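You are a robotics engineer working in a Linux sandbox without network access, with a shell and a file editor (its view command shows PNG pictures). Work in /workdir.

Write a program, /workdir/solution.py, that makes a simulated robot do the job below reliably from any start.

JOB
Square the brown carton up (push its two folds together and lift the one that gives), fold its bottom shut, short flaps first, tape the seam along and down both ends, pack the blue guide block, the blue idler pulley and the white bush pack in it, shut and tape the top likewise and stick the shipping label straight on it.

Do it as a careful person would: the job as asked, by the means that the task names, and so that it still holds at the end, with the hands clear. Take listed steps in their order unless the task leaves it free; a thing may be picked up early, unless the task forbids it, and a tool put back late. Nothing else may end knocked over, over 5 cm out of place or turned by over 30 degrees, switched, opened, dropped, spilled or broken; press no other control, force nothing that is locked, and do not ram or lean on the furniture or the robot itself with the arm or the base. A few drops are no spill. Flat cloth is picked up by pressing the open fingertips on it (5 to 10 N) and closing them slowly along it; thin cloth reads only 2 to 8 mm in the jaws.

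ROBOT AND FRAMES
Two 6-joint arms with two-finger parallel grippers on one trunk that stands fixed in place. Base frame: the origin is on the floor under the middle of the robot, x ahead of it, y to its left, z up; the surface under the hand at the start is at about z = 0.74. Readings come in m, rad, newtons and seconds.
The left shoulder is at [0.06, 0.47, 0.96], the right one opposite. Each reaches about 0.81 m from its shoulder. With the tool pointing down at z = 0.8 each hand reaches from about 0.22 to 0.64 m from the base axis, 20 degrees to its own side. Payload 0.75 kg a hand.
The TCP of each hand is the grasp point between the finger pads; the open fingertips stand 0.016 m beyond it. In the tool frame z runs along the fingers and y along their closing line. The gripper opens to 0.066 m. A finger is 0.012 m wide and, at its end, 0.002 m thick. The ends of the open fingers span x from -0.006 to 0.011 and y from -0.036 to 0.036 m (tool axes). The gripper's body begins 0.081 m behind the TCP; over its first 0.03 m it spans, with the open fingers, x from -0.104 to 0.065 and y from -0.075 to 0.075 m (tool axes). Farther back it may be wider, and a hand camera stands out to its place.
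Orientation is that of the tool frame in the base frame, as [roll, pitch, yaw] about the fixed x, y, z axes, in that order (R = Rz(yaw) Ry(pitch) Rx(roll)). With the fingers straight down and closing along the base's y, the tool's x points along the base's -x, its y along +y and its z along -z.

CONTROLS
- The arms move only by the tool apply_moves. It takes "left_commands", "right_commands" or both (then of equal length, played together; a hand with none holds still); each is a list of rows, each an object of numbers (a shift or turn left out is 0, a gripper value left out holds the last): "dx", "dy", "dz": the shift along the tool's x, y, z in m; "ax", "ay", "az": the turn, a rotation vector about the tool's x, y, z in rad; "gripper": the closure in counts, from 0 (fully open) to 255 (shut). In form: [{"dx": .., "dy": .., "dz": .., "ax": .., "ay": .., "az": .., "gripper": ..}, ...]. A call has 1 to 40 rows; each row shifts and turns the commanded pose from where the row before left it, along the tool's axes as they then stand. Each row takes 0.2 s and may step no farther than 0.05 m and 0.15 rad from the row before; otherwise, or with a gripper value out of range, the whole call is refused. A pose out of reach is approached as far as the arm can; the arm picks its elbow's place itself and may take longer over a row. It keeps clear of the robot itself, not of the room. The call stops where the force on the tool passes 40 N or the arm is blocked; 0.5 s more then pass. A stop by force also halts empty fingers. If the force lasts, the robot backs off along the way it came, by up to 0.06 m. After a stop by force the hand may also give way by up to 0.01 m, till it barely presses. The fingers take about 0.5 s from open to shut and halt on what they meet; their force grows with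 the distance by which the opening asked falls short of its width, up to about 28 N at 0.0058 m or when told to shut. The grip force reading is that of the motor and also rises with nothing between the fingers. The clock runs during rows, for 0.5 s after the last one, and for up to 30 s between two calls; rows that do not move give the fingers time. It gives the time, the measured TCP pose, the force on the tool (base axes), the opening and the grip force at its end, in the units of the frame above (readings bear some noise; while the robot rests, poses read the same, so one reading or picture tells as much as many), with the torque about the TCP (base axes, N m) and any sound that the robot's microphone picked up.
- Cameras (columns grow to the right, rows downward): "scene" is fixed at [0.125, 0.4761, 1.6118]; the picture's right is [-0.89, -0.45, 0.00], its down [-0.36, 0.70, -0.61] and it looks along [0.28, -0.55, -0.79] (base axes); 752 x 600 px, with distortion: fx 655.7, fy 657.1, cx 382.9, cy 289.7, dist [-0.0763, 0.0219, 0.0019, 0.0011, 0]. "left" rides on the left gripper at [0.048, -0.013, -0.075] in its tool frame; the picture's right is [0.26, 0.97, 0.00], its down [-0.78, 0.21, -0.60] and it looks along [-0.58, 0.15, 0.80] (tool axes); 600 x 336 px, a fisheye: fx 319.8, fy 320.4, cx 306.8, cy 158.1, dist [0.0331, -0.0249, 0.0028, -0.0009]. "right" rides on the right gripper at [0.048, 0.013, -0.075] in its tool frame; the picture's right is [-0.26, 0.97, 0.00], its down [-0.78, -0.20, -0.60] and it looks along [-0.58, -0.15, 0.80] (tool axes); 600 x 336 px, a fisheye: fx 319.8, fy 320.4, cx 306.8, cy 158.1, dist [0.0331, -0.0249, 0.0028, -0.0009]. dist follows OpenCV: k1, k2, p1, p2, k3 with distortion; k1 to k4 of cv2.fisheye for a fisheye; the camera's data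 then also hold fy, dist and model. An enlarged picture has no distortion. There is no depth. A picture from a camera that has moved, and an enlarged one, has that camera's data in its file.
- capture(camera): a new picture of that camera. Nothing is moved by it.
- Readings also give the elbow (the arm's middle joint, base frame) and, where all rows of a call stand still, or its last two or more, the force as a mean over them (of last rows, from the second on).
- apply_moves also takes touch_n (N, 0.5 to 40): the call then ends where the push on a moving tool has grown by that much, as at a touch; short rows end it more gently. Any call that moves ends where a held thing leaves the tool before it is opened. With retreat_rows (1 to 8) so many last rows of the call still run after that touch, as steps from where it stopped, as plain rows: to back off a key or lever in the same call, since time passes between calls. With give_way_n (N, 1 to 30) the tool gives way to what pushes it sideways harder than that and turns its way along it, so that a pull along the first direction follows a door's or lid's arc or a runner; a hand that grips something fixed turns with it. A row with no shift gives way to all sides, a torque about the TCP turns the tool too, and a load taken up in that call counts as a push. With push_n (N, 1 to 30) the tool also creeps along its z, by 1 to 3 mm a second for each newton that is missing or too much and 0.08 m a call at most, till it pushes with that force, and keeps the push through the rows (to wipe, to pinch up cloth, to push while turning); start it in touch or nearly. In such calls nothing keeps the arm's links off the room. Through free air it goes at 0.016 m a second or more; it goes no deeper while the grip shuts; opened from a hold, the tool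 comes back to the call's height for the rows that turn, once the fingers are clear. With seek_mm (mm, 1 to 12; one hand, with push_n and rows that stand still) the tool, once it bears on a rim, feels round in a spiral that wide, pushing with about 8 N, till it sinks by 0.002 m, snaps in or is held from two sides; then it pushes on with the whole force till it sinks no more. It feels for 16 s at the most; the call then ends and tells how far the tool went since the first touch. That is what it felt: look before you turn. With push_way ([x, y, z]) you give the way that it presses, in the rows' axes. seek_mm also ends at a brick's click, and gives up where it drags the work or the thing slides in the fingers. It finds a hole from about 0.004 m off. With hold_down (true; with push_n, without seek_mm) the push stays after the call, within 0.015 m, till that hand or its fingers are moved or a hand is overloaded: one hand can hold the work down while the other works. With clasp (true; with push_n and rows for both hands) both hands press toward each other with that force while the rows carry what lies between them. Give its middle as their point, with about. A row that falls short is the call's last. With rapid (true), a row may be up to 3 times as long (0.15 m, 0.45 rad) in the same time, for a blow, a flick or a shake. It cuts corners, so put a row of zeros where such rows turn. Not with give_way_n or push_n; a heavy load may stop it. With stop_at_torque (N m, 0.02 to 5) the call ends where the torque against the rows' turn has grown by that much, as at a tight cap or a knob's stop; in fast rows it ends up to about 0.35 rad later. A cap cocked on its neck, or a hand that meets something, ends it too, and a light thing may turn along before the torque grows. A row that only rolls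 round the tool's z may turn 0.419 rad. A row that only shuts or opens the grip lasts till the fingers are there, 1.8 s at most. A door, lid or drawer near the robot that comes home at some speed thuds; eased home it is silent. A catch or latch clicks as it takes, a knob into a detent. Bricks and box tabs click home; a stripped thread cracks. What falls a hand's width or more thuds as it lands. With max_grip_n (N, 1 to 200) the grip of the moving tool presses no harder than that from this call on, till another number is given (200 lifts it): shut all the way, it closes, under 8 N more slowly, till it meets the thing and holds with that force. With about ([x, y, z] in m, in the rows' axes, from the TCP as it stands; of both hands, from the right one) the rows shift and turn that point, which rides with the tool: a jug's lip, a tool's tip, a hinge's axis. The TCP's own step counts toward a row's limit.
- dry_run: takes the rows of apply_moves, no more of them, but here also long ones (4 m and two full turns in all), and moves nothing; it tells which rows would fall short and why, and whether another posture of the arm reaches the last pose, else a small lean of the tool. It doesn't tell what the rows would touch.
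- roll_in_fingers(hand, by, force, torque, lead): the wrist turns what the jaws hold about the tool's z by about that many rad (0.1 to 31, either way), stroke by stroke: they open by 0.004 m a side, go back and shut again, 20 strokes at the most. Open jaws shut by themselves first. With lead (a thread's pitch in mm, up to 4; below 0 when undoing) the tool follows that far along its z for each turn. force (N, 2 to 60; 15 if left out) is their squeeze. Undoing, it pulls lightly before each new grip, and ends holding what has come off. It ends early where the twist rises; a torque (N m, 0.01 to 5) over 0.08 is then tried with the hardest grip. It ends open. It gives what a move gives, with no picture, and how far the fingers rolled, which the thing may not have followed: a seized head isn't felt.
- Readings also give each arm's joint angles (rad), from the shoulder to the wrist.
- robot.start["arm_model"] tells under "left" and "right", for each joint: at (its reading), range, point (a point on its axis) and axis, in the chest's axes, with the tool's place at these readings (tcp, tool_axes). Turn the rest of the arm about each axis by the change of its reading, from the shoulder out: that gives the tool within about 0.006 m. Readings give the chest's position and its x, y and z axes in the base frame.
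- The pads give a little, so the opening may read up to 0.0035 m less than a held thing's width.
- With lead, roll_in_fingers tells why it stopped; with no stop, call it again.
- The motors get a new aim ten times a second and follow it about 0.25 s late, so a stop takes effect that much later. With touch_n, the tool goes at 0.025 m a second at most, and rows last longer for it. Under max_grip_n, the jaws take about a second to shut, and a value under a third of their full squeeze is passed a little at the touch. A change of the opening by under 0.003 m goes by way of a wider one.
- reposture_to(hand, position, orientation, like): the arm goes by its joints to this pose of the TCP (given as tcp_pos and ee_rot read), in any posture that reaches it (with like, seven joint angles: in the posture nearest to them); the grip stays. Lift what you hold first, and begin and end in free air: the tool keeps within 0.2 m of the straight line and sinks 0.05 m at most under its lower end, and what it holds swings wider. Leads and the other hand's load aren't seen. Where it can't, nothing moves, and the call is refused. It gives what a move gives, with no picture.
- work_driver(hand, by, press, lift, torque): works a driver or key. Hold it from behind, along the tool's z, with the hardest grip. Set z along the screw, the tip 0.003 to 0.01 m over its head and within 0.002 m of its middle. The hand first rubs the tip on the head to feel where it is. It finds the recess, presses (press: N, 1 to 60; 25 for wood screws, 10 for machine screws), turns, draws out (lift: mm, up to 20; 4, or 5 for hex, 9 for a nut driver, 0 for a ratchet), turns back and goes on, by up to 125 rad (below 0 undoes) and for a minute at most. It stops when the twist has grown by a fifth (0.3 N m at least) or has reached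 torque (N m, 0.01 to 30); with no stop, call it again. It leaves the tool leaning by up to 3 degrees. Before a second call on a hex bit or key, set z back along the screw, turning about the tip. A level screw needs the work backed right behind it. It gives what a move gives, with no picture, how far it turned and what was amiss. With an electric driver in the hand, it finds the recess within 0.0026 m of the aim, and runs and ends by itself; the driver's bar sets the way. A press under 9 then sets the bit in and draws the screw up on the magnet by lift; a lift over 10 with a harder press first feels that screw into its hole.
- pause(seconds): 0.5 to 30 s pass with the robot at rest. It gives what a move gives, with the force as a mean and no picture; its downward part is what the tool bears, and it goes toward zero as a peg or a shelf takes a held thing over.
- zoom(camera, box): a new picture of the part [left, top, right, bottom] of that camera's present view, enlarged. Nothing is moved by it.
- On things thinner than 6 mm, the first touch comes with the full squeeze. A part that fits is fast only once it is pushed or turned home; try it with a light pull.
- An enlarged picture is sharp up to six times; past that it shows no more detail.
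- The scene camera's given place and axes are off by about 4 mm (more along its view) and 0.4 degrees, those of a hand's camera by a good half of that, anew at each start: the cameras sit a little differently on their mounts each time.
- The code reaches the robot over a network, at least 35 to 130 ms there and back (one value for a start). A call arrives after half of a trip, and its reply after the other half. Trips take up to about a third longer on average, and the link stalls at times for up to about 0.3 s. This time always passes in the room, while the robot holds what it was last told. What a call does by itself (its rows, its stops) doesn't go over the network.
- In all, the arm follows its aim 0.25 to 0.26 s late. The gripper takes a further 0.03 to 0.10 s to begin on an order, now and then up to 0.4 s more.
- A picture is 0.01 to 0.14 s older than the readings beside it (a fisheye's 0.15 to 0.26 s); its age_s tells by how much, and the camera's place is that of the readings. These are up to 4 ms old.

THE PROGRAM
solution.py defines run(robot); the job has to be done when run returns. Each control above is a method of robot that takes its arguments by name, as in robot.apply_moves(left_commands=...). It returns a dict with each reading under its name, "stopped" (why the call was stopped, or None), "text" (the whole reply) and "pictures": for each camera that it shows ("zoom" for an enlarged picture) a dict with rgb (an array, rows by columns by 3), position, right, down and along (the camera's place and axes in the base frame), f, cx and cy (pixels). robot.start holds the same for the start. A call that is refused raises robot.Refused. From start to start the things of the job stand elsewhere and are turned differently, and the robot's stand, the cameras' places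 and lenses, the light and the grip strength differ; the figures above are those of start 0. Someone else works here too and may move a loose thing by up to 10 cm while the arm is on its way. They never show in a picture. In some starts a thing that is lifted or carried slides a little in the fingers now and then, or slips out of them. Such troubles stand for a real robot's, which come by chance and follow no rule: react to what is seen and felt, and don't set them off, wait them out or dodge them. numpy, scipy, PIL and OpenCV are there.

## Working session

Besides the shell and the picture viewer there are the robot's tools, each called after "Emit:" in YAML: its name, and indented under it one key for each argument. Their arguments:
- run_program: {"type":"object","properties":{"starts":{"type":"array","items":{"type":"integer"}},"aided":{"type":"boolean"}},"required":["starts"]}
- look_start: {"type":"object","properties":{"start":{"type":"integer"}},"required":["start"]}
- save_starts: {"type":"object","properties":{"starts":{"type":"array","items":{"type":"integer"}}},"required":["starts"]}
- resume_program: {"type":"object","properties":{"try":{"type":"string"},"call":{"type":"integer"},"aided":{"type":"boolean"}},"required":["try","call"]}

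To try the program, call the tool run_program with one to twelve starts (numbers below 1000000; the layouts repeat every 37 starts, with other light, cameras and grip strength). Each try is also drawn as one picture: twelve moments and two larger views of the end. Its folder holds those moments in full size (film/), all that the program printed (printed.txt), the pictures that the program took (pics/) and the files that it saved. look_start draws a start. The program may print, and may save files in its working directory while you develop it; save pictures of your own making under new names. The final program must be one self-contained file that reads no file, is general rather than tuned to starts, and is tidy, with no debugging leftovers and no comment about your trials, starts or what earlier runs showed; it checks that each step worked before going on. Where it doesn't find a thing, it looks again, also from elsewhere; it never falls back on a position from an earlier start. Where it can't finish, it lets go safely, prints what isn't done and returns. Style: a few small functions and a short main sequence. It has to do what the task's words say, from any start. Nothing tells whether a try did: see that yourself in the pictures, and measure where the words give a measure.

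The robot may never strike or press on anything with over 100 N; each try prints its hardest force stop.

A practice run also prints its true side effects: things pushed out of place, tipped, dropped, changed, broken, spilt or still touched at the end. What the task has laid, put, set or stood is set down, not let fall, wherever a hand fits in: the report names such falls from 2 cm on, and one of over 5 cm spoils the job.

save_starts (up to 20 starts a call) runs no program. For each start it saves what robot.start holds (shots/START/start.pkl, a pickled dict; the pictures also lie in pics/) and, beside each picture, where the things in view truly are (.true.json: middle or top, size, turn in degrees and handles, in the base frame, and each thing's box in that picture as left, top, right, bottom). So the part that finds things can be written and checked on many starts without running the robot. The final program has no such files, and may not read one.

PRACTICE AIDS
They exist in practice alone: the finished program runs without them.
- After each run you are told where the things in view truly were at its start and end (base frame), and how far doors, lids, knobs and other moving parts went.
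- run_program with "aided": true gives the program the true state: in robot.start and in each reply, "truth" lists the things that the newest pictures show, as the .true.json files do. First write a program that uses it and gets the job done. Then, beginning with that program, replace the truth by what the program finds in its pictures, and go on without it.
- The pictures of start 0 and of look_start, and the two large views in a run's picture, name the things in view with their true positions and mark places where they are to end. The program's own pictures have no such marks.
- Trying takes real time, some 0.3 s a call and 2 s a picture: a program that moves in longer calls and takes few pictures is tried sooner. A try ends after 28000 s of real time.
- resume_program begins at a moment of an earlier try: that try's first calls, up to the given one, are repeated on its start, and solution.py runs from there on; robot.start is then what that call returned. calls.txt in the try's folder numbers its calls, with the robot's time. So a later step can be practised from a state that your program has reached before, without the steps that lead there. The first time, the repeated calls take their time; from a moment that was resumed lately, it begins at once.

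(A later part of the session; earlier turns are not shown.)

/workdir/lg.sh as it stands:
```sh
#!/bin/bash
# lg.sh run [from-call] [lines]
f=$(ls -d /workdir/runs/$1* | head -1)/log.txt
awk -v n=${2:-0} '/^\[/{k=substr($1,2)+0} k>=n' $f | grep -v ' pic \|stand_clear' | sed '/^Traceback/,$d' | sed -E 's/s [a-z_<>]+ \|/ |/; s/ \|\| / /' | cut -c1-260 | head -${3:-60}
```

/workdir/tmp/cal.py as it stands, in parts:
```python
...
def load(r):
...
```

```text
truly, at the start (base frame, m): brown carton middle [0.427, -0.213, 0.742], turned -90.0 degrees; blue guide block middle [0.441, -0.026, 0.754], turned -108.0 degrees; brown carton inside top [0.382, -0.213, 0.828], turned -90.0 degrees; blue idler pulley middle [0.354, 0.114, 0.753], turned 34.0 degrees; white bush pack middle [0.472, 0.133, 0.755], turned 81.0 degrees; shipping label middle [0.587, 0.147, 0.815], turned -104.0 degrees; brown carton left bottom flap middle [0.337, -0.178, 0.749], turned to 0.0 degrees (shut 90.0, open 0.0); brown carton front bottom flap middle [0.333, -0.213, 0.742], turned to 0.0 degrees (shut 90.0, open 0.0); brown carton left wall middle [0.427, -0.178, 0.749], turned to 2.0 degrees (shut 90.0, open 0.0); brown carton left top flap middle [0.517, -0.178, 0.749], turned to 0.0 degrees (shut 90.0, open 0.0); brown carton front top flap middle [0.521, -0.213, 0.742], turned to 0.0 degrees (shut 90.0, open 0.0); brown carton back bottom flap middle [0.333, -0.383, 0.752], turned to 0.0 degrees (shut 90.0, open 0.0); brown carton back wall middle [0.427, -0.383, 0.752], turned to 178.0 degrees (shut 90.0, open 0.0); brown carton right bottom flap middle [0.337, -0.418, 0.745], turned to -0.0 degrees (shut 90.0, open 0.0); brown carton right wall middle [0.427, -0.418, 0.745], turned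 to 2.0 degrees (shut 90.0, open 0.0); label feeder middle [0.612, 0.14, 0.777], turned -104.0 degrees
truly, at the end (base frame, m): brown carton middle [0.461, -0.097, 0.792], turned -52.0 degrees; shipping label middle [0.43, -0.125, 0.845], turned -142.0 degrees; red tape gun middle [0.595, -0.601, 0.769], turned 5.0 degrees; brown carton right wall middle [0.468, -0.248, 0.792], turned to 88.6 degrees (shut 90.0, open 0.0); brown carton right top flap middle [0.441, -0.215, 0.835], turned to 95.7 degrees (shut 90.0, open 0.0)
truly, parts that move: brown carton left bottom flap turns from 90 (shut) to 0 (open) degrees: 0 at the start, 0 to 149.9 on the way, 89.7 at the end; brown carton front bottom flap turns from 90 (shut) to 0 (open) degrees: 0 at the start, 0 to 90.3 on the way, 90 at the end; brown carton left wall turns from 90 (shut) to 0 (open) degrees: 2 at the start, 2 to 135 on the way, 88.6 at the end; brown carton left top flap turns from 90 (shut) to 0 (open) degrees: 0 at the start, 0 to 135.3 on the way, 90 at the end; brown carton front top flap turns from 90 (shut) to 0 (open) degrees: 0 at the start, 0 to 90.4 on the way, 90.3 at the end; brown carton back bottom flap turns from 90 (shut) to 0 (open) degrees: 0 at the start, 0 to 90.5 on the way, 90 at the end; brown carton back wall turns from 90 (shut) to 0 (open) degrees: 178 at the start, 45 to 178 on the way, 91.4 at the end; brown carton right bottom flap turns from 90 (shut) to 0 (open) degrees: -0 at the start, -0 to 158.1 on the way, 89.7 at the end
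DONE 1315s call 555 C 394,-152,793 y38 up89 p1 w89 rt95

start 170: the program ran to its end; ended at 0 s after 0 calls; force stops 0; side effects: none; picture: runs/130_start170/film.png
truly, at the start (base frame, m): brown carton middle [0.483, -0.27, 0.742], turned -101.0 degrees; blue guide block middle [0.423, -0.068, 0.754], turned -90.0 degrees; brown carton inside top [0.439, -0.262, 0.828], turned -101.0 degrees; blue idler pulley middle [0.286, -0.126, 0.753], turned -55.0 degrees; white bush pack middle [0.298, 0.075, 0.755], turned -11.0 degrees; shipping label middle [0.504, 0.071, 0.815], turned -92.0 degrees; brown carton back wall middle [0.451, -0.437, 0.752], turned to 178.0 degrees (shut 90.0, open 0.0); brown carton back bottom flap middle [0.359, -0.419, 0.752], turned to 0.0 degrees (shut 90.0, open 0.0); brown carton back top flap middle [0.543, -0.455, 0.752], turned to 0.0 degrees (shut 90.0, open 0.0); label feeder middle [0.53, 0.07, 0.777], turned -92.0 degrees; brown carton front bottom flap middle [0.391, -0.252, 0.742], turned to 0.0 degrees (shut 90.0, open 0.0); brown carton left wall middle [0.49, -0.236, 0.749], turned to 2.0 degrees (shut 90.0, open 0.0); brown carton front top flap middle [0.575, -0.288, 0.742], turned to 0.0 degrees (shut 90.0, open 0.0); brown carton left bottom flap middle [0.402, -0.218, 0.749], turned to 0.0 degrees (shut 90.0, open 0.0); brown carton left top flap middle [0.578, -0.253, 0.749], turned to 0.0 degrees (shut 90.0, open 0.0); leaflet middle [0.723, -0.323, 0.873], turned -105.0 degrees
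truly, at the end (base frame, m): brown carton middle [0.483, -0.27, 0.742], turned -101.0 degrees; blue guide block middle [0.423, -0.068, 0.754], turned -90.0 degrees; brown carton inside top [0.439, -0.262, 0.828], turned -101.0 degrees; blue idler pulley middle [0.286, -0.126, 0.753], turned -55.0 degrees; white bush pack middle [0.298, 0.075, 0.755], turned -11.0 degrees; shipping label middle [0.504, 0.071, 0.815], turned -92.0 degrees; brown carton back wall middle [0.451, -0.437, 0.752], turned to 178.0 degrees (shut 90.0, open 0.0); brown carton back bottom flap middle [0.359, -0.419, 0.752], turned to 0.0 degrees (shut 90.0, open 0.0); brown carton back top flap middle [0.543, -0.455, 0.752], turned to 0.0 degrees (shut 90.0, open 0.0); label feeder middle [0.53, 0.07, 0.777], turned -92.0 degrees; brown carton front bottom flap middle [0.391, -0.252, 0.742], turned to 0.0 degrees (shut 90.0, open 0.0); brown carton left wall middle [0.49, -0.236, 0.749], turned to 2.0 degrees (shut 90.0, open 0.0); brown carton front top flap middle [0.575, -0.288, 0.742], turned to 0.0 degrees (shut 90.0, open 0.0); brown carton left bottom flap middle [0.402, -0.218, 0.749], turned to 0.0 degrees (shut 90.0, open 0.0); brown carton left top flap middle [0.578, -0.253, 0.749], turned to 0.0 degrees (shut 90.0, open 0.0); leaflet middle [0.723, -0.323, 0.873], turned -105.0 degrees
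truly, parts that move: brown carton back wall turns from 90 (shut) to 0 (open) degrees: 178 at the start, 178 to 178 on the way, 178 at the end; brown carton back bottom flap turns from 90 (shut) to 0 (open) degrees: 0 at the start, 0 to 0 on the way, 0 at the end; brown carton back top flap turns from 90 (shut) to 0 (open) degrees: 0 at the start, 0 to 0 on the way, 0 at the end; brown carton front bottom flap turns from 90 (shut) to 0 (open) degrees: 0 at the start, 0 to 0 on the way, 0 at the end; brown carton left wall turns from 90 (shut) to 0 (open) degrees: 2 at the start, 2 to 2 on the way, 2 at the end; brown carton front top flap turns from 90 (shut) to 0 (open) degrees: 0 at the start, 0 to 0 on the way, 0 at the end; brown carton left bottom flap turns from 90 (shut) to 0 (open) degrees: 0 at the start, 0 to 0 on the way, 0 at the end; brown carton left top flap turns from 90 (shut) to 0 (open) degrees: 0 at the start, 0 to 0 on the way, 0 at the end
RETRY step 0 call 0: the left hand cannot reach [ 0.347 -0.005  1.053]
FAILED step 0 call 0 0s: the left hand cannot reach [ 0.347 -0.005  1.053] C 467,-354,747 y-11 up-0 p-0 w2

start 171: the program ran to its end; ended at 1270 s after 525 calls; force stops 0; side effects: none; picture: runs/130_start171/film.png
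truly, at the start (base frame, m): brown carton middle [0.42, -0.115, 0.742], turned -90.0 degrees; blue guide block middle [0.313, 0.138, 0.754], turned 2.0 degrees; brown carton inside top [0.375, -0.115, 0.828], turned -90.0 degrees; blue idler pulley middle [0.474, 0.243, 0.753], turned 91.0 degrees; white bush pack middle [0.432, 0.102, 0.755], turned 138.0 degrees; shipping label middle [0.535, 0.12, 0.815], turned -90.0 degrees; brown carton back wall middle [0.42, -0.285, 0.752], turned to 178.0 degrees (shut 90.0, open 0.0); brown carton left wall middle [0.42, -0.08, 0.749], turned to 2.0 degrees (shut 90.0, open 0.0); brown carton back bottom flap middle [0.326, -0.285, 0.752], turned to 0.0 degrees (shut 90.0, open 0.0); brown carton front bottom flap middle [0.326, -0.115, 0.742], turned to 0.0 degrees (shut 90.0, open 0.0); brown carton back top flap middle [0.514, -0.285, 0.752], turned to 0.0 degrees (shut 90.0, open 0.0); brown carton right wall middle [0.42, -0.32, 0.745], turned to 2.0 degrees (shut 90.0, open 0.0); brown carton left bottom flap middle [0.33, -0.08, 0.749], turned to 0.0 degrees (shut 90.0, open 0.0); brown carton front top flap middle [0.514, -0.115, 0.742], turned to 0.0 degrees (shut 90.0, open 0.0); brown carton left top flap middle [0.51, -0.08, 0.749], turned to 0.0 degrees (shut 90.0, open 0.0); brown carton right bottom flap middle [0.33, -0.32, 0.745], turned to -0.0 degrees (shut 90.0, open 0.0)
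truly, at the end (base frame, m): brown carton middle [0.466, -0.102, 0.792], turned -51.0 degrees; shipping label middle [0.428, -0.13, 0.845], turned -142.0 degrees; red tape gun middle [0.438, -0.534, 0.769], turned 9.0 degrees; brown carton right top flap middle [0.448, -0.219, 0.836], turned to 93.9 degrees (shut 90.0, open 0.0); brown carton right wall middle [0.475, -0.252, 0.792], turned to 88.9 degrees (shut 90.0, open 0.0); brown carton back top flap middle [0.366, -0.186, 0.843], turned to 90.2 degrees (shut 90.0, open 0.0); brown carton back wall middle [0.332, -0.213, 0.792], turned to 91.1 degrees (shut 90.0, open 0.0); brown carton front top flap middle [0.432, -0.129, 0.843], turned to 90.4 degrees (shut 90.0, open 0.0); brown carton left top flap middle [0.35, -0.095, 0.837], turned to 92.2 degrees (shut 90.0, open 0.0)
truly, parts that move: brown carton back wall turns from 90 (shut) to 0 (open) degrees: 178 at the start, 45 to 178 on the way, 91.1 at the end; brown carton left wall turns from 90 (shut) to 0 (open) degrees: 2 at the start, 2 to 135 on the way, 88.9 at the end; brown carton back bottom flap turns from 90 (shut) to 0 (open) degrees: 0 at the start, 0 to 90.5 on the way, 90 at the end; brown carton front bottom flap turns from 90 (shut) to 0 (open) degrees: 0 at the start, 0 to 90.4 on the way, 90 at the end; brown carton back top flap turns from 90 (shut) to 0 (open) degrees: 0 at the start, -1.3 to 90.5 on the way, 90.2 at the end; brown carton right wall turns from 90 (shut) to 0 (open) degrees: 2 at the start, 2 to 135 on the way, 88.9 at the end; brown carton left bottom flap turns from 90 (shut) to 0 (open) degrees: 0 at the start, 0 to 150.3 on the way, 89.7 at the end; brown carton front top flap turns from 90 (shut) to 0 (open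) degrees: 0 at the start, -0.3 to 90.4 on the way, 90.4 at the end
DONE 1270s call 525 C 399,-157,792 y39 up90 p0 w89 bt90 ft90 lt92 rt93

start 172: the program ran to its end; ended at 1513 s after 622 calls; force stops 0; side effects: none; picture: runs/130_start172/film.png
truly, at the start (base frame, m): brown carton middle [0.42, -0.065, 0.742], turned -90.0 degrees; blue guide block middle [0.425, 0.102, 0.754], turned -81.0 degrees; brown carton inside top [0.375, -0.065, 0.828], turned -90.0 degrees; blue idler pulley middle [0.292, 0.272, 0.753], turned 116.0 degrees; white bush pack middle [0.423, 0.201, 0.755], turned 147.0 degrees; shipping label middle [0.535, 0.17, 0.815], turned -90.0 degrees; brown carton left bottom flap middle [0.33, -0.03, 0.749], turned to 0.0 degrees (shut 90.0, open 0.0); brown carton front bottom flap middle [0.326, -0.065, 0.742], turned to 0.0 degrees (shut 90.0, open 0.0); label feeder middle [0.561, 0.17, 0.777], turned -90.0 degrees; brown carton left wall middle [0.42, -0.03, 0.749], turned to 2.0 degrees (shut 90.0, open 0.0); brown carton back bottom flap middle [0.326, -0.235, 0.752], turned to 0.0 degrees (shut 90.0, open 0.0); brown carton right bottom flap middle [0.33, -0.27, 0.745], turned to -0.0 degrees (shut 90.0, open 0.0); brown carton back wall middle [0.42, -0.235, 0.752], turned to 178.0 degrees (shut 90.0, open 0.0); brown carton left top flap middle [0.51, -0.03, 0.749], turned to 0.0 degrees (shut 90.0, open 0.0); brown carton front top flap middle [0.514, -0.065, 0.742], turned to 0.0 degrees (shut 90.0, open 0.0); brown carton right wall middle [0.42, -0.27, 0.745], turned to 2.0 degrees (shut 90.0, open 0.0)
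truly, at the end (base frame, m): brown carton middle [0.461, -0.107, 0.792], turned -50.0 degrees; shipping label middle [0.427, -0.138, 0.845], turned -141.0 degrees; red tape gun middle [0.44, -0.478, 0.769], turned 7.0 degrees; brown carton right top flap middle [0.445, -0.225, 0.839], turned to 90.0 degrees (shut 90.0, open 0.0); brown carton right wall middle [0.473, -0.258, 0.792], turned to 88.8 degrees (shut 90.0, open 0.0); brown carton back top flap middle [0.363, -0.193, 0.843], turned to 90.1 degrees (shut 90.0, open 0.0); brown carton back wall middle [0.329, -0.221, 0.792], turned to 91.2 degrees (shut 90.0, open 0.0); brown carton front top flap middle [0.428, -0.135, 0.843], turned to 90.3 degrees (shut 90.0, open 0.0); brown carton left top flap middle [0.345, -0.103, 0.838], turned to 91.4 degrees (shut 90.0, open 0.0); brown carton left wall middle [0.317, -0.07, 0.792], turned to 88.8 degrees (shut 90.0, open 0.0)
truly, parts that move: brown carton left bottom flap turns from 90 (shut) to 0 (open) degrees: 0 at the start, 0 to 149.4 on the way, 89.8 at the end; brown carton front bottom flap turns from 90 (shut) to 0 (open) degrees: 0 at the start, 0 to 90.3 on the way, 90 at the end; brown carton left wall turns from 90 (shut) to 0 (open) degrees: 2 at the start, 2 to 135 on the way, 88.8 at the end; brown carton back bottom flap turns from 90 (shut) to 0 (open) degrees: 0 at the start, 0 to 90.5 on the way, 90 at the end; brown carton right bottom flap turns from 90 (shut) to 0 (open) degrees: -0 at the start, -0 to 157.2 on the way, 89.8 at the end; brown carton back wall turns from 90 (shut) to 0 (open) degrees: 178 at the start, 45 to 178 on the way, 91.2 at the end; brown carton left top flap turns from 90 (shut) to 0 (open) degrees: 0 at the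 start, 0 to 150.1 on the way, 91.4 at the end; brown carton front top flap turns from 90 (shut) to 0 (open) degrees: 0 at the start, -0.3 to 90.4 on the way, 90.3 at the end
  ! call 205 run_tape<tape_seam stopped in row 9 (right hand): the held thing left the tool {}
DONE 1513s call 622 C 395,-164,792 y40 up90 p0 w89 bt90 ft90 lt91 rt90

start 173: the program ran to its end; ended at 1211 s after 517 calls; force stops 0; side effects: none; picture: runs/130_start173/film.png
truly, at the start (base frame, m): brown carton middle [0.332, -0.137, 0.742], turned -73.0 degrees; blue guide block middle [0.444, 0.079, 0.754], turned -110.0 degrees; brown carton inside top [0.289, -0.15, 0.828], turned -73.0 degrees; blue idler pulley middle [0.309, 0.186, 0.753], turned 127.0 degrees; white bush pack middle [0.29, 0.067, 0.755], turned 4.0 degrees; shipping label middle [0.597, 0.09, 0.815], turned -57.0 degrees; brown carton left wall middle [0.322, -0.103, 0.749], turned to 2.0 degrees (shut 90.0, open 0.0); brown carton left bottom flap middle [0.236, -0.129, 0.749], turned to 0.0 degrees (shut 90.0, open 0.0); brown carton left top flap middle [0.408, -0.077, 0.749], turned to 0.0 degrees (shut 90.0, open 0.0); brown carton front bottom flap middle [0.242, -0.164, 0.742], turned to 0.0 degrees (shut 90.0, open 0.0); brown carton front top flap middle [0.422, -0.11, 0.742], turned to 0.0 degrees (shut 90.0, open 0.0); brown carton back wall middle [0.38, -0.3, 0.752], turned to 178.0 degrees (shut 90.0, open 0.0); brown carton back bottom flap middle [0.291, -0.327, 0.752], turned to 0.0 degrees (shut 90.0, open 0.0); brown carton back top flap middle [0.47, -0.273, 0.752], turned to 0.0 degrees (shut 90.0, open 0.0); label feeder middle [0.618, 0.104, 0.777], turned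 -57.0 degrees
truly, at the end (base frame, m): brown carton middle [0.459, -0.115, 0.792], turned -53.0 degrees; shipping label middle [0.427, -0.151, 0.845], turned -144.0 degrees; red tape gun middle [0.451, -0.578, 0.769], turned -9.0 degrees; brown carton right wall middle [0.465, -0.268, 0.792], turned to 87.8 degrees (shut 90.0, open 0.0); brown carton right top flap middle [0.438, -0.234, 0.835], turned to 95.1 degrees (shut 90.0, open 0.0); brown carton back top flap middle [0.359, -0.199, 0.843], turned to 90.1 degrees (shut 90.0, open 0.0); brown carton back wall middle [0.324, -0.225, 0.792], turned to 92.2 degrees (shut 90.0, open 0.0); brown carton front top flap middle [0.424, -0.142, 0.843], turned to 90.3 degrees (shut 90.0, open 0.0)
truly, parts that move: brown carton left wall turns from 90 (shut) to 0 (open) degrees: 2 at the start, 2 to 135 on the way, 87.8 at the end; brown carton left bottom flap turns from 90 (shut) to 0 (open) degrees: 0 at the start, 0 to 150.8 on the way, 89.7 at the end; brown carton left top flap turns from 90 (shut) to 0 (open) degrees: 0 at the start, 0 to 150.3 on the way, 91.6 at the end; brown carton front bottom flap turns from 90 (shut) to 0 (open) degrees: 0 at the start, 0 to 90.3 on the way, 90 at the end; brown carton front top flap turns from 90 (shut) to 0 (open) degrees: 0 at the start, 0 to 90.4 on the way, 90.3 at the end; brown carton back wall turns from 90 (shut) to 0 (open) degrees: 178 at the start, 45 to 178 on the way, 92.2 at the end; brown carton back bottom flap turns from 90 (shut) to 0 (open) degrees: 0 at the start, 0 to 90.5 on the way, 90 at the end; brown carton back top flap turns from 90 (shut) to 0 (open) degrees: 0 at the start, -1.3 to 90.4 on the way, 90.1 at the end
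DONE 1211s call 517 C 392,-170,792 y37 up90 p0 w88 bt90 ft90 rt95

start 174: the program ran to its end; ended at 1246 s after 514 calls; force stops 0; side effects: none; picture: runs/130_start174/film.png
truly, at the start (base frame, m): brown carton middle [0.425, -0.132, 0.742], turned -90.0 degrees; blue guide block middle [0.312, 0.103, 0.754], turned 66.0 degrees; brown carton inside top [0.38, -0.132, 0.828], turned -90.0 degrees; blue idler pulley middle [0.301, 0.265, 0.753], turned -43.0 degrees; white bush pack middle [0.437, 0.225, 0.755], turned -148.0 degrees; shipping label middle [0.569, 0.08, 0.815], turned -77.0 degrees; brown carton left bottom flap middle [0.335, -0.097, 0.749], turned to 0.0 degrees (shut 90.0, open 0.0); brown carton front bottom flap middle [0.331, -0.132, 0.742], turned to 0.0 degrees (shut 90.0, open 0.0); brown carton left wall middle [0.425, -0.096, 0.749], turned to 2.0 degrees (shut 90.0, open 0.0); brown carton back bottom flap middle [0.331, -0.302, 0.752], turned to 0.0 degrees (shut 90.0, open 0.0); label feeder middle [0.594, 0.086, 0.777], turned -77.0 degrees; brown carton back wall middle [0.425, -0.301, 0.752], turned to 178.0 degrees (shut 90.0, open 0.0); brown carton right bottom flap middle [0.335, -0.337, 0.745], turned to -0.0 degrees (shut 90.0, open 0.0); brown carton left top flap middle [0.515, -0.096, 0.749], turned to 0.0 degrees (shut 90.0, open 0.0); brown carton front top flap middle [0.519, -0.131, 0.742], turned to 0.0 degrees (shut 90.0, open 0.0); brown carton right wall middle [0.425, -0.337, 0.745], turned to 2.0 degrees (shut 90.0, open 0.0)
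truly, at the end (base frame, m): brown carton middle [0.469, -0.103, 0.792], turned -52.0 degrees; shipping label middle [0.436, -0.135, 0.845], turned -143.0 degrees; red tape gun middle [0.468, -0.578, 0.769], turned -10.0 degrees; brown carton right wall middle [0.477, -0.254, 0.792], turned to 88.7 degrees (shut 90.0, open 0.0); brown carton right top flap middle [0.45, -0.221, 0.839], turned to 90.0 degrees (shut 90.0, open 0.0); brown carton back top flap middle [0.369, -0.187, 0.843], turned to 90.0 degrees (shut 90.0, open 0.0); brown carton back wall middle [0.335, -0.213, 0.792], turned to 91.3 degrees (shut 90.0, open 0.0); brown carton front top flap middle [0.435, -0.13, 0.843], turned to 90.3 degrees (shut 90.0, open 0.0)
truly, parts that move: brown carton left bottom flap turns from 90 (shut) to 0 (open) degrees: 0 at the start, 0 to 150 on the way, 89.8 at the end; brown carton front bottom flap turns from 90 (shut) to 0 (open) degrees: 0 at the start, 0 to 90.3 on the way, 90 at the end; brown carton left wall turns from 90 (shut) to 0 (open) degrees: 2 at the start, 2 to 135 on the way, 88.7 at the end; brown carton back bottom flap turns from 90 (shut) to 0 (open) degrees: 0 at the start, 0 to 90.4 on the way, 90 at the end; brown carton back wall turns from 90 (shut) to 0 (open) degrees: 178 at the start, 45 to 178 on the way, 91.3 at the end; brown carton right bottom flap turns from 90 (shut) to 0 (open) degrees: -0 at the start, -0 to 153.6 on the way, 89.7 at the end; brown carton left top flap turns from 90 (shut) to 0 (open) degrees: 0 at the start, 0 to 149.3 on the way, 90.9 at the end; brown carton front top flap turns from 90 (shut) to 0 (open) degrees: 0 at the start, -0.3 to 90.3 on the way, 90.3 at the end
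DONE 1246s call 514 C 402,-158,792 y38 up90 p0 w89 bt90 ft90 rt90

start 175: the program ran to its end; ended at 1315 s after 551 calls; force stops 0; side effects: none; picture: runs/130_start175/film.png
truly, at the start (base frame, m): blue guide block middle [0.373, 0.081, 0.754], turned -128.0 degrees; brown carton inside top [0.44, -0.128, 0.828], turned -94.0 degrees; blue idler pulley middle [0.542, 0.209, 0.753], turned -167.0 degrees; white bush pack middle [0.432, 0.253, 0.755], turned 55.0 degrees; shipping label middle [0.543, 0.094, 0.815], turned -111.0 degrees; brown carton back bottom flap middle [0.378, -0.293, 0.752], turned to 0.0 degrees (shut 90.0, open 0.0); brown carton front bottom flap middle [0.391, -0.124, 0.742], turned to 0.0 degrees (shut 90.0, open 0.0); brown carton left bottom flap middle [0.397, -0.089, 0.749], turned to 0.0 degrees (shut 90.0, open 0.0); brown carton right bottom flap middle [0.379, -0.329, 0.745], turned to -0.0 degrees (shut 90.0, open 0.0); brown carton back wall middle [0.471, -0.301, 0.752], turned to 178.0 degrees (shut 90.0, open 0.0); brown carton left wall middle [0.487, -0.096, 0.749], turned to 2.0 degrees (shut 90.0, open 0.0); brown carton right wall middle [0.468, -0.336, 0.745], turned to 2.0 degrees (shut 90.0, open 0.0); label feeder middle [0.567, 0.085, 0.777], turned -111.0 degrees; brown carton back top flap middle [0.565, -0.308, 0.752], turned to 0.0 degrees (shut 90.0, open 0.0); brown carton front top flap middle [0.578, -0.138, 0.742], turned to 0.0 degrees (shut 90.0, open 0.0); brown carton left top flap middle [0.577, -0.103, 0.749], turned to 0.0 degrees (shut 90.0, open 0.0)
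truly, at the end (base frame, m): brown carton middle [0.457, -0.107, 0.792], turned -52.0 degrees; shipping label middle [0.421, -0.132, 0.845], turned -143.0 degrees; red tape gun middle [0.49, -0.566, 0.769], turned 4.0 degrees; brown carton right wall middle [0.465, -0.258, 0.792], turned to 88.8 degrees (shut 90.0, open 0.0); brown carton right top flap middle [0.438, -0.224, 0.839], turned to 90.0 degrees (shut 90.0, open 0.0); brown carton back top flap middle [0.357, -0.19, 0.843], turned to 90.0 degrees (shut 90.0, open 0.0); brown carton back wall middle [0.323, -0.217, 0.792], turned to 91.2 degrees (shut 90.0, open 0.0); brown carton front top flap middle [0.423, -0.134, 0.843], turned to 90.3 degrees (shut 90.0, open 0.0)
truly, parts that move: brown carton back bottom flap turns from 90 (shut) to 0 (open) degrees: 0 at the start, 0 to 90.5 on the way, 90 at the end; brown carton front bottom flap turns from 90 (shut) to 0 (open) degrees: 0 at the start, 0 to 90.4 on the way, 90 at the end; brown carton left bottom flap turns from 90 (shut) to 0 (open) degrees: 0 at the start, 0 to 151.5 on the way, 89.8 at the end; brown carton right bottom flap turns from 90 (shut) to 0 (open) degrees: -0 at the start, -0 to 156.7 on the way, 89.7 at the end; brown carton back wall turns from 90 (shut) to 0 (open) degrees: 178 at the start, 45.7 to 178 on the way, 91.2 at the end; brown carton left wall turns from 90 (shut) to 0 (open) degrees: 2 at the start, 2 to 134.3 on the way, 88.8 at the end; brown carton right wall turns from 90 (shut) to 0 (open) degrees: 2 at the start, 2 to 134.3 on the way, 88.8 at the end; brown carton back top flap turns from 90 (shut) to 0 (open) degrees: 0 at the start, -1.7 to 90.3 on the way, 90 at the end
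  ! call 85 pick<clear_goods stopped in row 12 (left hand): the held thing left the tool {}
  ! call 300 pick<fetch stopped in row 12 (left hand): the held thing left the tool {}
DONE 1315s call 551 C 390,-162,792 y38 up90 p0 w89 bt90 ft90 rt90

start 176: the program ran to its end; ended at 1290 s after 524 calls; force stops 1, the hardest at 42 N; side effects: none; picture: runs/130_start176/film.png
truly, at the start (base frame, m): brown carton middle [0.47, -0.065, 0.742], turned -90.0 degrees; blue guide block middle [0.462, 0.149, 0.754], turned -105.0 degrees; brown carton inside top [0.425, -0.065, 0.828], turned -90.0 degrees; blue idler pulley middle [0.32, 0.203, 0.753], turned 163.0 degrees; white bush pack middle [0.494, 0.301, 0.755], turned -134.0 degrees; shipping label middle [0.585, 0.17, 0.815], turned -90.0 degrees; brown carton left bottom flap middle [0.38, -0.03, 0.749], turned to 0.0 degrees (shut 90.0, open 0.0); brown carton front bottom flap middle [0.376, -0.065, 0.742], turned to 0.0 degrees (shut 90.0, open 0.0); label feeder middle [0.611, 0.17, 0.777], turned -90.0 degrees; brown carton back bottom flap middle [0.376, -0.235, 0.752], turned to 0.0 degrees (shut 90.0, open 0.0); brown carton left wall middle [0.47, -0.03, 0.749], turned to 2.0 degrees (shut 90.0, open 0.0); brown carton right bottom flap middle [0.38, -0.27, 0.745], turned to -0.0 degrees (shut 90.0, open 0.0); brown carton back wall middle [0.47, -0.235, 0.752], turned to 178.0 degrees (shut 90.0, open 0.0); brown carton right wall middle [0.47, -0.27, 0.745], turned to 2.0 degrees (shut 90.0, open 0.0); brown carton left top flap middle [0.56, -0.03, 0.749], turned to 0.0 degrees (shut 90.0, open 0.0); brown carton front top flap middle [0.564, -0.065, 0.742], turned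 to 0.0 degrees (shut 90.0, open 0.0)
truly, at the end (base frame, m): brown carton middle [0.467, -0.11, 0.792], turned -53.0 degrees; shipping label middle [0.429, -0.14, 0.845], turned -143.0 degrees; red tape gun middle [0.485, -0.486, 0.769], turned 9.0 degrees; brown carton right top flap middle [0.445, -0.227, 0.839], turned to 90.0 degrees (shut 90.0, open 0.0); brown carton right wall middle [0.471, -0.261, 0.792], turned to 88.8 degrees (shut 90.0, open 0.0); brown carton back top flap middle [0.364, -0.191, 0.843], turned to 90.1 degrees (shut 90.0, open 0.0); brown carton back wall middle [0.33, -0.216, 0.792], turned to 91.2 degrees (shut 90.0, open 0.0); brown carton front top flap middle [0.432, -0.136, 0.843], turned to 90.3 degrees (shut 90.0, open 0.0); brown carton left top flap middle [0.352, -0.1, 0.838], turned to 91.9 degrees (shut 90.0, open 0.0)
truly, parts that move: brown carton left bottom flap turns from 90 (shut) to 0 (open) degrees: 0 at the start, 0 to 150.5 on the way, 89.7 at the end; brown carton front bottom flap turns from 90 (shut) to 0 (open) degrees: 0 at the start, 0 to 90.3 on the way, 90 at the end; brown carton back bottom flap turns from 90 (shut) to 0 (open) degrees: 0 at the start, 0 to 90.4 on the way, 90 at the end; brown carton left wall turns from 90 (shut) to 0 (open) degrees: 2 at the start, 2 to 134.4 on the way, 88.8 at the end; brown carton right bottom flap turns from 90 (shut) to 0 (open) degrees: -0 at the start, -0 to 155.2 on the way, 89.7 at the end; brown carton back wall turns from 90 (shut) to 0 (open) degrees: 178 at the start, 45.6 to 178 on the way, 91.2 at the end; brown carton right wall turns from 90 (shut) to 0 (open) degrees: 2 at the start, 2 to 134.4 on the way, 88.8 at the end; brown carton left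 top flap turns from 90 (shut) to 0 (open) degrees: 0 at the start, 0 to 150.9 on the way, 91.9 at the end
  ! call 284 pick<fetch stopped in row 3 (left hand): the force on the tool passed its limit at 42 N {}
DONE 1290s call 524 C 398,-163,792 y37 up90 p0 w89 bt90 ft90 lt91 rt90

start 177: the program ran to its end; ended at 1383 s after 571 calls; force stops 0; side effects: none; picture: runs/130_start177/film.png
truly, at the start (base frame, m): brown carton middle [0.402, -0.255, 0.742], turned -61.0 degrees; blue guide block middle [0.496, 0.026, 0.754], turned -53.0 degrees; brown carton inside top [0.363, -0.276, 0.828], turned -61.0 degrees; blue idler pulley middle [0.406, 0.129, 0.753], turned -1.0 degrees; white bush pack middle [0.51, 0.188, 0.755], turned -49.0 degrees; shipping label middle [0.656, -0.092, 0.815], turned -85.0 degrees; brown carton left wall middle [0.385, -0.224, 0.749], turned to 2.0 degrees (shut 90.0, open 0.0); brown carton left bottom flap middle [0.306, -0.267, 0.749], turned to 0.0 degrees (shut 90.0, open 0.0); brown carton front bottom flap middle [0.32, -0.3, 0.742], turned to 0.0 degrees (shut 90.0, open 0.0); brown carton left top flap middle [0.464, -0.181, 0.749], turned to 0.0 degrees (shut 90.0, open 0.0); brown carton front top flap middle [0.485, -0.21, 0.742], turned to 0.0 degrees (shut 90.0, open 0.0); brown carton back wall middle [0.484, -0.404, 0.752], turned to 178.0 degrees (shut 90.0, open 0.0); brown carton back bottom flap middle [0.401, -0.449, 0.752], turned to 0.0 degrees (shut 90.0, open 0.0); brown carton back top flap middle [0.566, -0.359, 0.752], turned to 0.0 degrees (shut 90.0, open 0.0); brown carton right wall middle [0.501, -0.435, 0.745], turned to 2.0 degrees (shut 90.0, open 0.0); brown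 carton right bottom flap middle [0.422, -0.478, 0.745], turned to -0.0 degrees (shut 90.0, open 0.0)
truly, at the end (base frame, m): brown carton middle [0.429, -0.133, 0.792], turned -53.0 degrees; shipping label middle [0.39, -0.162, 0.846], turned 37.0 degrees; red tape gun middle [0.534, -0.61, 0.769], turned 26.0 degrees; brown carton right wall middle [0.435, -0.284, 0.792], turned to 88.8 degrees (shut 90.0, open 0.0); brown carton right top flap middle [0.408, -0.25, 0.839], turned to 90.2 degrees (shut 90.0, open 0.0); brown carton back top flap middle [0.327, -0.215, 0.843], turned to 90.0 degrees (shut 90.0, open 0.0); brown carton back wall middle [0.293, -0.241, 0.792], turned to 91.2 degrees (shut 90.0, open 0.0); brown carton front top flap middle [0.394, -0.16, 0.843], turned to 90.3 degrees (shut 90.0, open 0.0)
truly, parts that move: brown carton left wall turns from 90 (shut) to 0 (open) degrees: 2 at the start, 2 to 135 on the way, 88.8 at the end; brown carton left bottom flap turns from 90 (shut) to 0 (open) degrees: 0 at the start, 0 to 150 on the way, 89.7 at the end; brown carton front bottom flap turns from 90 (shut) to 0 (open) degrees: 0 at the start, 0 to 90.3 on the way, 90 at the end; brown carton left top flap turns from 90 (shut) to 0 (open) degrees: 0 at the start, 0 to 151 on the way, 92 at the end; brown carton front top flap turns from 90 (shut) to 0 (open) degrees: 0 at the start, 0 to 90.4 on the way, 90.3 at the end; brown carton back wall turns from 90 (shut) to 0 (open) degrees: 178 at the start, 45 to 178 on the way, 91.2 at the end; brown carton back bottom flap turns from 90 (shut) to 0 (open) degrees: 0 at the start, 0 to 90.4 on the way, 90 at the end; brown carton back top flap turns from 90 (shut) to 0 (open) degrees: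 0 at the start, -0.9 to 90.3 on the way, 90 at the end
DONE 1383s call 571 C 361,-187,792 y37 up90 p0 w89 bt90 ft90 rt90
```

```bash
cd /workdir; cat runs/130_start170/log.txt | head -30 | cut -c1-200; sed -n '/^def joint_legs/,/^class Rig/p' src/a_core.py
```

```text
===== 0 find the carton
    -10,209,1050  0.62 [-1.8 -0.3  1.9 -0.   1.6 -0. ] -0.09 [-1.8 -0.3  1.9 -3.1 -1.6 -3.1]
RETRY step 0 call 0: the left hand cannot reach [ 0.347 -0.005  1.053]
    calibrate:892<find_flat:869<find:786<views_of:777<stand_clear:756<travel:453<ot_:140<legs_to:371<order:328
    330,470,1050  0.62 [ 0.  -0.3  1.9  0.   1.6  0. ] -0.09 [ 0.  -0.3  1.9 -3.1 -1.6 -3.1]
    -10,209,1050  0.62 [-1.8 -0.3  1.9 -0.   1.6 -0. ] -0.09 [-1.8 -0.3  1.9 -3.1 -1.6 -3.1]
FAILED step 0 call 0 0s: the left hand cannot reach [ 0.347 -0.005  1.053] C 467,-354,747 y-11 up-0 p-0 w2
Traceback (most recent call last):
  File "/workdir/hook.py", line 122, in run
    try: steps[i][1](b,*steps[i][2:])
         ~~~~~~~~~~~^^^^^^^^^^^^^^^^^
  File "/workdir/sol.py", line 892, in calibrate
    place, views = find_flat(bench, 0.4), [bench.look()]
                   ~~~~~~~~~^^^^^^^^^^^^
  File "/workdir/sol.py", line 869, in find_flat
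    (_, place), view = bench.find([FLAT], reach, 90), bench.look()
                       ~~~~~~~~~~^^^^^^^^^^^^^^^^^^^
  File "/workdir/sol.py", line 786, in find
    for view in self.views_of(place.to_world(shapes[0].corners)):
                ~~~~~~~~~~~~~^^^^^^^^^^^^^^^^^^^^^^^^^^^^^^^^^^^
  File "/workdir/sol.py", line 777, in views_of
    self.stand_clear(points)
    ~~~~~~~~~~~~~~~~^^^^^^^^
  File "/workdir/sol.py", line 756, in stand_clear
    self.travel({arm: [folded(arm, waist)] for arm, waist in waists.items() if not is_folded(arm, waist)}, PARKED)
    ~~~~~~~~~~~^^^^^^^^^^^^^^^^^^^^^^^^^^^^^^^^^^^^^^^^^^^^^^^^^^^^^^^^^^^^^^^^^^^^^^^^^^^^^^^^^^^^^^^^^^^^^^^^^^^
  File "/workdir/sol.py", line 453, in travel
    legs = {arm: arm.legs_to(poses, over) for arm, poses in plan.items()}
                 ~~~~~~~~~~~^^^^^^^^^^^^^
  File "/workdir/hook.py", line 140, in ot_
def joint_legs(start, goal):
    """Small steps between two postures: one leg, or the two before and after the wrist bends the other way.

    An arm swings to or from its parking place across the chest only while it is folded.
    """
    first = vec(goal[0], *start[1:]) if abs(start[0]) > ACROSS_CHEST else start
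    last = vec(start[0], *goal[1:]) if abs(goal[0]) > ACROSS_CHEST else goal
    legs = [(start, first, last, goal)]
    if start[4] * goal[4] < 0:
        before, after = (vec(*(first + last)[:4] / 2, np.copysign(0.3, end[4]), (first + last)[5] / 2) for end in (start, goal))
        legs = [(start, first, before), (after, last, goal)]
    return [np.vstack([leg[0], *(np.linspace(a, b, int(norm(b - a) / 0.13) + 2)[1:] for a, b in zip(leg, leg[1:]) if a is not b)])
            for leg in legs]


class Arm:
    """Kinematics of one arm, its latest readings and what it was last told."""

    def __init__(self, name, side, reply):
        self.name, self.side = name, side
        self.shoulder = vec(0.06, 0.47 * side, 0.96)
        self.joint_error = np.zeros(6)
        self.camera_error = np.zeros(6)
        self.sent_gap = OPEN
        self.read(reply)
        self.forget_aim()

    def read(self, reply):
        self.read_joints = self.mirror * np.delete(reply[self.name + "_joint angles"], 2)
        self.read_tcp = np.array(reply[self.name + "_tcp_pos"])
        self.read_axes = Rotation.from_euler("xyz", reply[self.name + "_ee_rot"]).as_matrix()
        self.gap = reply[self.name + "_opening"]
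        self.force = np.array(reply[self.name + "_force"])

    @property
    def mirror(self):
        return vec(-self.side, 1, 1, -self.side, 1, -self.side)

    @property
    def joints(self):
        return self.read_joints + self.joint_error

    @property
    def pose(self):
        return self.forward(self.joints)

    def forget_sent(self):
        """After a stop or a change of posture the robot aims about where it stands."""
        self.sent, self.sent_joints, self.arrivals = Pose(self.read_tcp, self.read_axes), self.read_joints, 0

    def review_sent(self):
        """Rows are relative, so what the robot aims at shows only in where the free arm comes to rest."""
        self.arrivals = min(self.arrivals + 1, 6)
        self.sent = self.sent.towards(self.tcp(self.read_joints - SAG + FRICTION * self.drag), 1 / self.arrivals)

    def forget_aim(self):
        self.forget_sent()
        self.drag = np.zeros(6)
        self.aim_here()

    def aim_here(self):
        self.aim, self.aim_joints, self.trim = self.pose.but(gap=self.sent_gap), self.joints, ZERO

    def skeleton(self, joints):
        """Shoulder, elbow, wrist and fingertips, and the tool axes."""
        upper = rotation(Z * joints[0]) @ rotation(Y * joints[1])
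        fore = upper @ rotation(Y * joints[2])
        axes = fore @ rotation(Z * joints[3]) @ rotation(Y * joints[4]) @ rotation(Z * joints[5])
        links = [self.shoulder, upper @ (0.06, 0, 0.3), FOREARM * fore[:, 2], HAND * axes[:, 2]]
        return np.cumsum(links, axis=0), axes

    def forward(self, joints):
        points, axes = self.skeleton(joints)
        return Pose(points[3], axes)

    def postures(self, pose):
        """Joint angles for the pose with the wrist either way round; none where it is too far."""
        wrist = pose.tip - HAND * pose.axes[:, 2] - self.shoulder
        span = norm(wrist)
        if span > UPPER_ARM + FOREARM - 0.002:
            return []
        waist = np.arctan2(wrist[1], wrist[0])
        lean = (np.arctan2(norm(wrist[:2]), wrist[2]) - ELBOW_CRANK
                - np.arccos((UPPER_ARM ** 2 + span ** 2 - FOREARM ** 2) / (2 * UPPER_ARM * span)))
        elbow = np.pi + ELBOW_CRANK - np.arccos((UPPER_ARM ** 2 + FOREARM ** 2 - span ** 2) / (2 * UPPER_ARM * FOREARM))
        rest = (rotation(Z * waist) @ rotation(Y * (lean + elbow))).T @ pose.axes
        twist, spin = np.arctan2(rest[1, 2], rest[0, 2]), np.arctan2(rest[2, 1], -rest[2, 0])
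        bend = np.arccos(np.clip(rest[2, 2], -1, 1))
        return [vec(waist, lean, elbow, twist, bend, spin),
                vec(waist, lean, elbow, wrap(twist + np.pi, 2 * np.pi), -bend, wrap(spin + np.pi, 2 * np.pi))]

    def inverse(self, pose, near):
        options = [near + wrap(joints - near, 2 * np.pi) for joints in self.postures(pose)]
        return min(options, key=lambda joints: np.abs(joints - near).sum(), default=None)

    def margin(self, joints):
        """How far the joints are from their limits."""
        if joints is None:
            return -1.0
        return min((joints - self.joint_error - JOINT_LOW).min(), (JOINT_HIGH - joints + self.joint_error).min())

    def posture_for(self, poses, bent=STRAIGHT_WRIST):
        """The posture at the first pose from which all the others are reached best, or None."""
        way = [a.towards(b, share) for a, b in zip(poses, poses[1:]) for share in (0.25, 0.5, 0.75, 1)]
        if any(pose.meets_stand() for pose in poses):
            return None
        best, best_score = None, -np.inf
        for first in self.postures(poses[0]):
            joints, margin = first, self.margin(first)
            for pose in way:
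                if margin > 0:
                    joints = self.inverse(pose, joints)
                    margin = -1 if joints is None else min(margin, self.margin(joints), abs(joints[4]) - bent)
            score = min(margin, 0.3) - 0.01 * np.abs(first - self.aim_joints).sum()
            if margin > 0.03 and score > best_score:
                best, best_score = first, score
        return best

    def reaches(self, *poses):
        return self.posture_for(poses) is not None

    def radial(self, point, dip, swing=0, roll=0):
        """Tool axes that point away from the shoulder, the way in which the arm is stiffest."""
        return pointing(bearing(point - self.shoulder) + swing, dip, roll)

    def give(self, joints, pose):
        """How far the joints give when the tool exerts the pose's force and moment."""
        (shoulder, elbow, wrist, tip), axes = self.skeleton(joints)
        hinge, fore = rotation(Z * joints[0]) @ Y, unit(wrist - elbow)
        spindles = np.array([Z, hinge, hinge, fore, rotation(fore * joints[3]) @ hinge, axes[:, 2]])
        levers = tip - np.array([shoulder, shoulder, elbow, wrist, wrist, wrist])
        return np.sum(spindles * (np.cross(levers, pose.push) + pose.twist), axis=1) / STIFFNESS

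    def order(self, pose, joints=None):
        """Take the pose as the next aim; give the joint readings and the opening to ask for."""
        if joints is None:
            joints = self.inverse(pose.but(self.trim), self.aim_joints)
        if self.margin(joints) < -0.02:
            raise Failed(f"the {self.name} hand cannot reach {pose.tip.round(3)}")
        self.drag = np.clip(self.drag + (joints - self.aim_joints) / 0.004, -1, 1)
        self.aim, self.aim_joints = pose, joints
        asked = joints - self.joint_error - SAG + FRICTION * self.drag + self.give(joints, pose)
        return np.clip(asked, JOINT_LOW + 0.005, JOINT_HIGH - 0.005), pose.gap

    def tcp(self, joints):
        return self.forward(joints).backed(TIP_BEYOND_TCP)

    def rows_needed(self, start, goal):
        for count in itertools.count(int(np.abs(goal - start).max() / 0.25) + 1):
            poses = [self.tcp(joints) for joints in np.linspace(start, goal, count + 1)]
            if all(norm(b.tip - a.tip) < ROW_SHIFT and norm(rotation_vector(a.axes.T @ b.axes)) < ROW_TURN
                   for a, b in zip(poses, poses[1:])):
                return count

    def row(self, joints, gap):
        """The row of apply_moves that takes the commanded pose on to these joint readings."""
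        pose = self.tcp(joints)
        step = np.r_[self.sent.axes.T @ (pose.tip - self.sent.tip), rotation_vector(self.sent.axes.T @ pose.axes)]
        row = dict(zip(("dx", "dy", "dz", "ax", "ay", "az"), step.round(7).tolist()))
        row["gripper"] = float(255 * (1 - gap / OPEN))
        self.sent, self.sent_joints, self.sent_gap = pose, joints, gap
        return row

    def halt_at(self, joints, gap, fell_short):
        """A row out of reach ends a call; the robot goes on aiming at that row, as far as it can."""
        self.row(self.read_joints - SAG + self.give(self.joints, self.aim) if fell_short else joints, gap)
        self.aim, self.aim_joints = self.pose.but(gap=gap, push=self.aim.push, twist=self.aim.twist), self.joints

    def raised(self, joints, height):
        while self.forward(joints).tip[2] < height and joints[1] > -1.5:
            joints = joints - vec(0, 0.01, 0, 0, 0, 0)
        return joints

    def legs_to(self, poses, over):
        """Swing joint by joint to the first pose, with the fingertips above a height on the way."""
        goal = self.posture_for(poses, STRAIGHT_WRIST * self.reaches(*poses))
        if goal is None:
            raise Failed(f"the {self.name} hand cannot work at {poses[-1].tip.round(3)}")
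        legs = [[self.raised(joints, over) for joints in leg] for leg in joint_legs(self.aim_joints, goal)]
        legs[-1].append(goal)
        gap, self.trim = self.aim.gap if poses[0].gap is None else poses[0].gap, ZERO
        return [[self.order(self.forward(joints).but(gap=gap), joints) for joints in leg] for leg in legs]


class Rig:
```

```bash
cd /workdir; ./lg.sh 130_start176 276 18 | uniq | cut -c1-170; sed -n '/def travel/,/def perform/p' src/a_core.py
```

```text
[278] 669 | l 329,470,1052 e -1,0,2 f -2,-0,-0 o66 C 377,-7,792 y18 up90 p-0 w88
    see guide block28/0 338,318 y90.5 m0.95 ERR -7,1 y0.5
    see guide block52/90 345,319 y91.0 m0.52 ERR -0,2 y1.0
    see guide block52/90 326,318 y90.0 m0.52 ERR -19,1 y0.0
[279] 675 | l 339,368,982 e 1,-0,-1 f 0,-0,2 o66 C 377,-7,792 y18 up90 p0 w88 fb90 ft1 lb90
    see guide block28/0 338,316 y90.0 m0.95 ERR -7,-1 y0.0
    see guide block52/90 347,316 y89.5 m0.41 ERR 2,-1 y-0.5
[282] 679 | l 337,315,875 e -1,-0,-3 f -2,0,0 o66 C 377,-7,792 y18 up90 p-0 w88 bb90 fb90 ft1 lb90 rb91
[283] 680 | l 339,315,783 e 1,-1,0 f 0,-0,2 o66 C 377,-7,792 y18 up90 p-0 w88 bb90 fb90 ft1 lb90 rb91
  ! call 284 pick<fetch stopped in row 3 (left hand): the force on the tool passed its limit at 42 N {}
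[284] 681 | l 350,310,767 e 0,0,0 f -1,0,5 o66 C 377,-7,792 y18 up90 p-0 w88 bb90 fb90 ft1 lb90 rb91
[285] 683 | l 339,315,878 e 1,-1,0 f -1,-1,-2 o66 C 377,-7,792 y18 up90 p-0 w88 bb90 fb90 ft1 lb90 rb91
[289] 692 | l 277,317,1036 e 1,0,1 f -1,0,0 o66 C 377,-7,792 y18 up90 p0 w88 ft1 lb90
[292] 696 | l 332,470,1053 e 2,0,3 f 2,-0,2 o66 C 377,-7,792 y18 up90 p-0 w88
    see guide block28/0 388,268 y91.0 m0.93 ERR -8,0 y0.0
    see guide block52/90 385,273 y77.0 m0.49 ERR -11,5 y-14.0
    def travel(self, plan, over):
        """Go through the air to the first waypoints, in postures that suit the following ones."""
        for _ in range(3):
            legs = {arm: arm.legs_to(poses, over) for arm, poses in plan.items()}
            later = {arm: own[1] for arm, own in legs.items() if own[1:]}
            if self.play({arm: own[0] for arm, own in legs.items()}) and (
                    not later or all(self.reposture(arm, *leg[0]) for arm, leg in later.items()) and self.play(later)):
                for arm in plan:
                    if not plan[arm][0].push.any():
                        arm.review_sent()
                return
            over += 0.03
        raise Failed("an arm was stopped on its way")

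    def perform(self, plan, over):
```

Emit:
save_starts:
  starts: [170]

```text
shots/170: start.pkl, pics/000_scene.true.json, pics/000_right.true.json, pics/000_left.true.json
```

```bash
cd /workdir; grep -n "^JOINT_\|^ACROSS" src/a_core.py; sleep 5; python3 - <<'E'
import pickle,glob,numpy as np
np.set_printoptions(precision=2,suppress=True,linewidth=200)
A={}
for f in glob.glob('shots/*/start.pkl'):
    s=pickle.load(open(f,'rb')); A[int(f.split('/')[1])]=np.r_[s['left_joint angles'],s['right_joint angles']]
    if '/170/' in f:
        print(s['left_tcp_pos'],s['left_ee_rot'],s['left_joint angles'],s['right_tcp_pos'],s['right_joint angles'],s['chest position'])
        m=s['arm_model']['left']; print([j['range'] for j in (m['joints'] if 'joints' in m else m.values()) if isinstance(j,dict)])
print(len(A)); v=np.array([a for k,a in A.items() if k!=170]); print(v.min(0)); print(v.max(0))
E
```

```text
140:JOINT_LOW = vec(-3.054, -1.815, 0.46, -3.054, -1.832, -3.054)
141:JOINT_HIGH = vec(3.054, 1.221, 3.106, 3.054, 2.199, 3.054)
[0.3507, -0.0118, 0.974] [3.127, -0.011, 3.135] [1.026, 0.972, 0.0, 0.281, 0.003, 1.908, 1.021] [0.4446, -0.392, 0.99] [0.199, 0.141, 0.0, 1.627, 0.002, 1.389, 0.195] [0.0, -0.0001, 0.96]
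[]
38
[ 0.33  0.16  0.    0.61 -0.    1.35  0.33  0.28  0.03  0.    0.93 -0.    1.35  0.27]
[1.11 0.66 0.   1.64 0.   1.89 1.1  1.08 0.49 0.   1.71 0.   1.8  1.07]
```

Emit:
save_starts:
  starts: [1000,1001,1002,1003,1004,1005,1006,1007,1008,1009,1010,1011,1012,1013,1014,1015,1016,1017,1018,1019]

```text
shots/1000: start.pkl, pics/000_scene.true.json, pics/000_right.true.json, pics/000_left.true.json
shots/1001: start.pkl, pics/000_scene.true.json, pics/000_right.true.json, pics/000_left.true.json
shots/1002: start.pkl, pics/000_scene.true.json, pics/000_right.true.json, pics/000_left.true.json
shots/1003: start.pkl, pics/000_scene.true.json, pics/000_right.true.json, pics/000_left.true.json
shots/1004: start.pkl, pics/000_scene.true.json, pics/000_right.true.json, pics/000_left.true.json
shots/1005: start.pkl, pics/000_scene.true.json, pics/000_right.true.json, pics/000_left.true.json
shots/1006: start.pkl, pics/000_scene.true.json, pics/000_right.true.json, pics/000_left.true.json
shots/1007: start.pkl, pics/000_scene.true.json, pics/000_right.true.json, pics/000_left.true.json
shots/1008: start.pkl, pics/000_scene.true.json, pics/000_right.true.json, pics/000_left.true.json
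shots/1009: start.pkl, pics/000_scene.true.json, pics/000_right.true.json, pics/000_left.true.json
shots/1010: start.pkl, pics/000_scene.true.json, pics/000_right.true.json, pics/000_left.true.json
shots/1011: start.pkl, pics/000_scene.true.json, pics/000_right.true.json, pics/000_left.true.json
shots/1012: start.pkl, pics/000_scene.true.json, pics/000_right.true.json, pics/000_left.true.json
shots/1013: start.pkl, pics/000_scene.true.json, pics/000_right.true.json, pics/000_left.true.json
shots/1014: start.pkl, pics/000_scene.true.json, pics/000_right.true.json, pics/000_left.true.json
shots/1015: start.pkl, pics/000_scene.true.json, pics/000_right.true.json, pics/000_left.true.json
shots/1016: start.pkl, pics/000_scene.true.json, pics/000_right.true.json, pics/000_left.true.json
shots/1017: start.pkl, pics/000_scene.true.json, pics/000_right.true.json, pics/000_left.true.json
shots/1018: start.pkl, pics/000_scene.true.json, pics/000_right.true.json, pics/000_left.true.json
shots/1019: start.pkl, pics/000_scene.true.json, pics/000_right.true.json, pics/000_left.true.json
```

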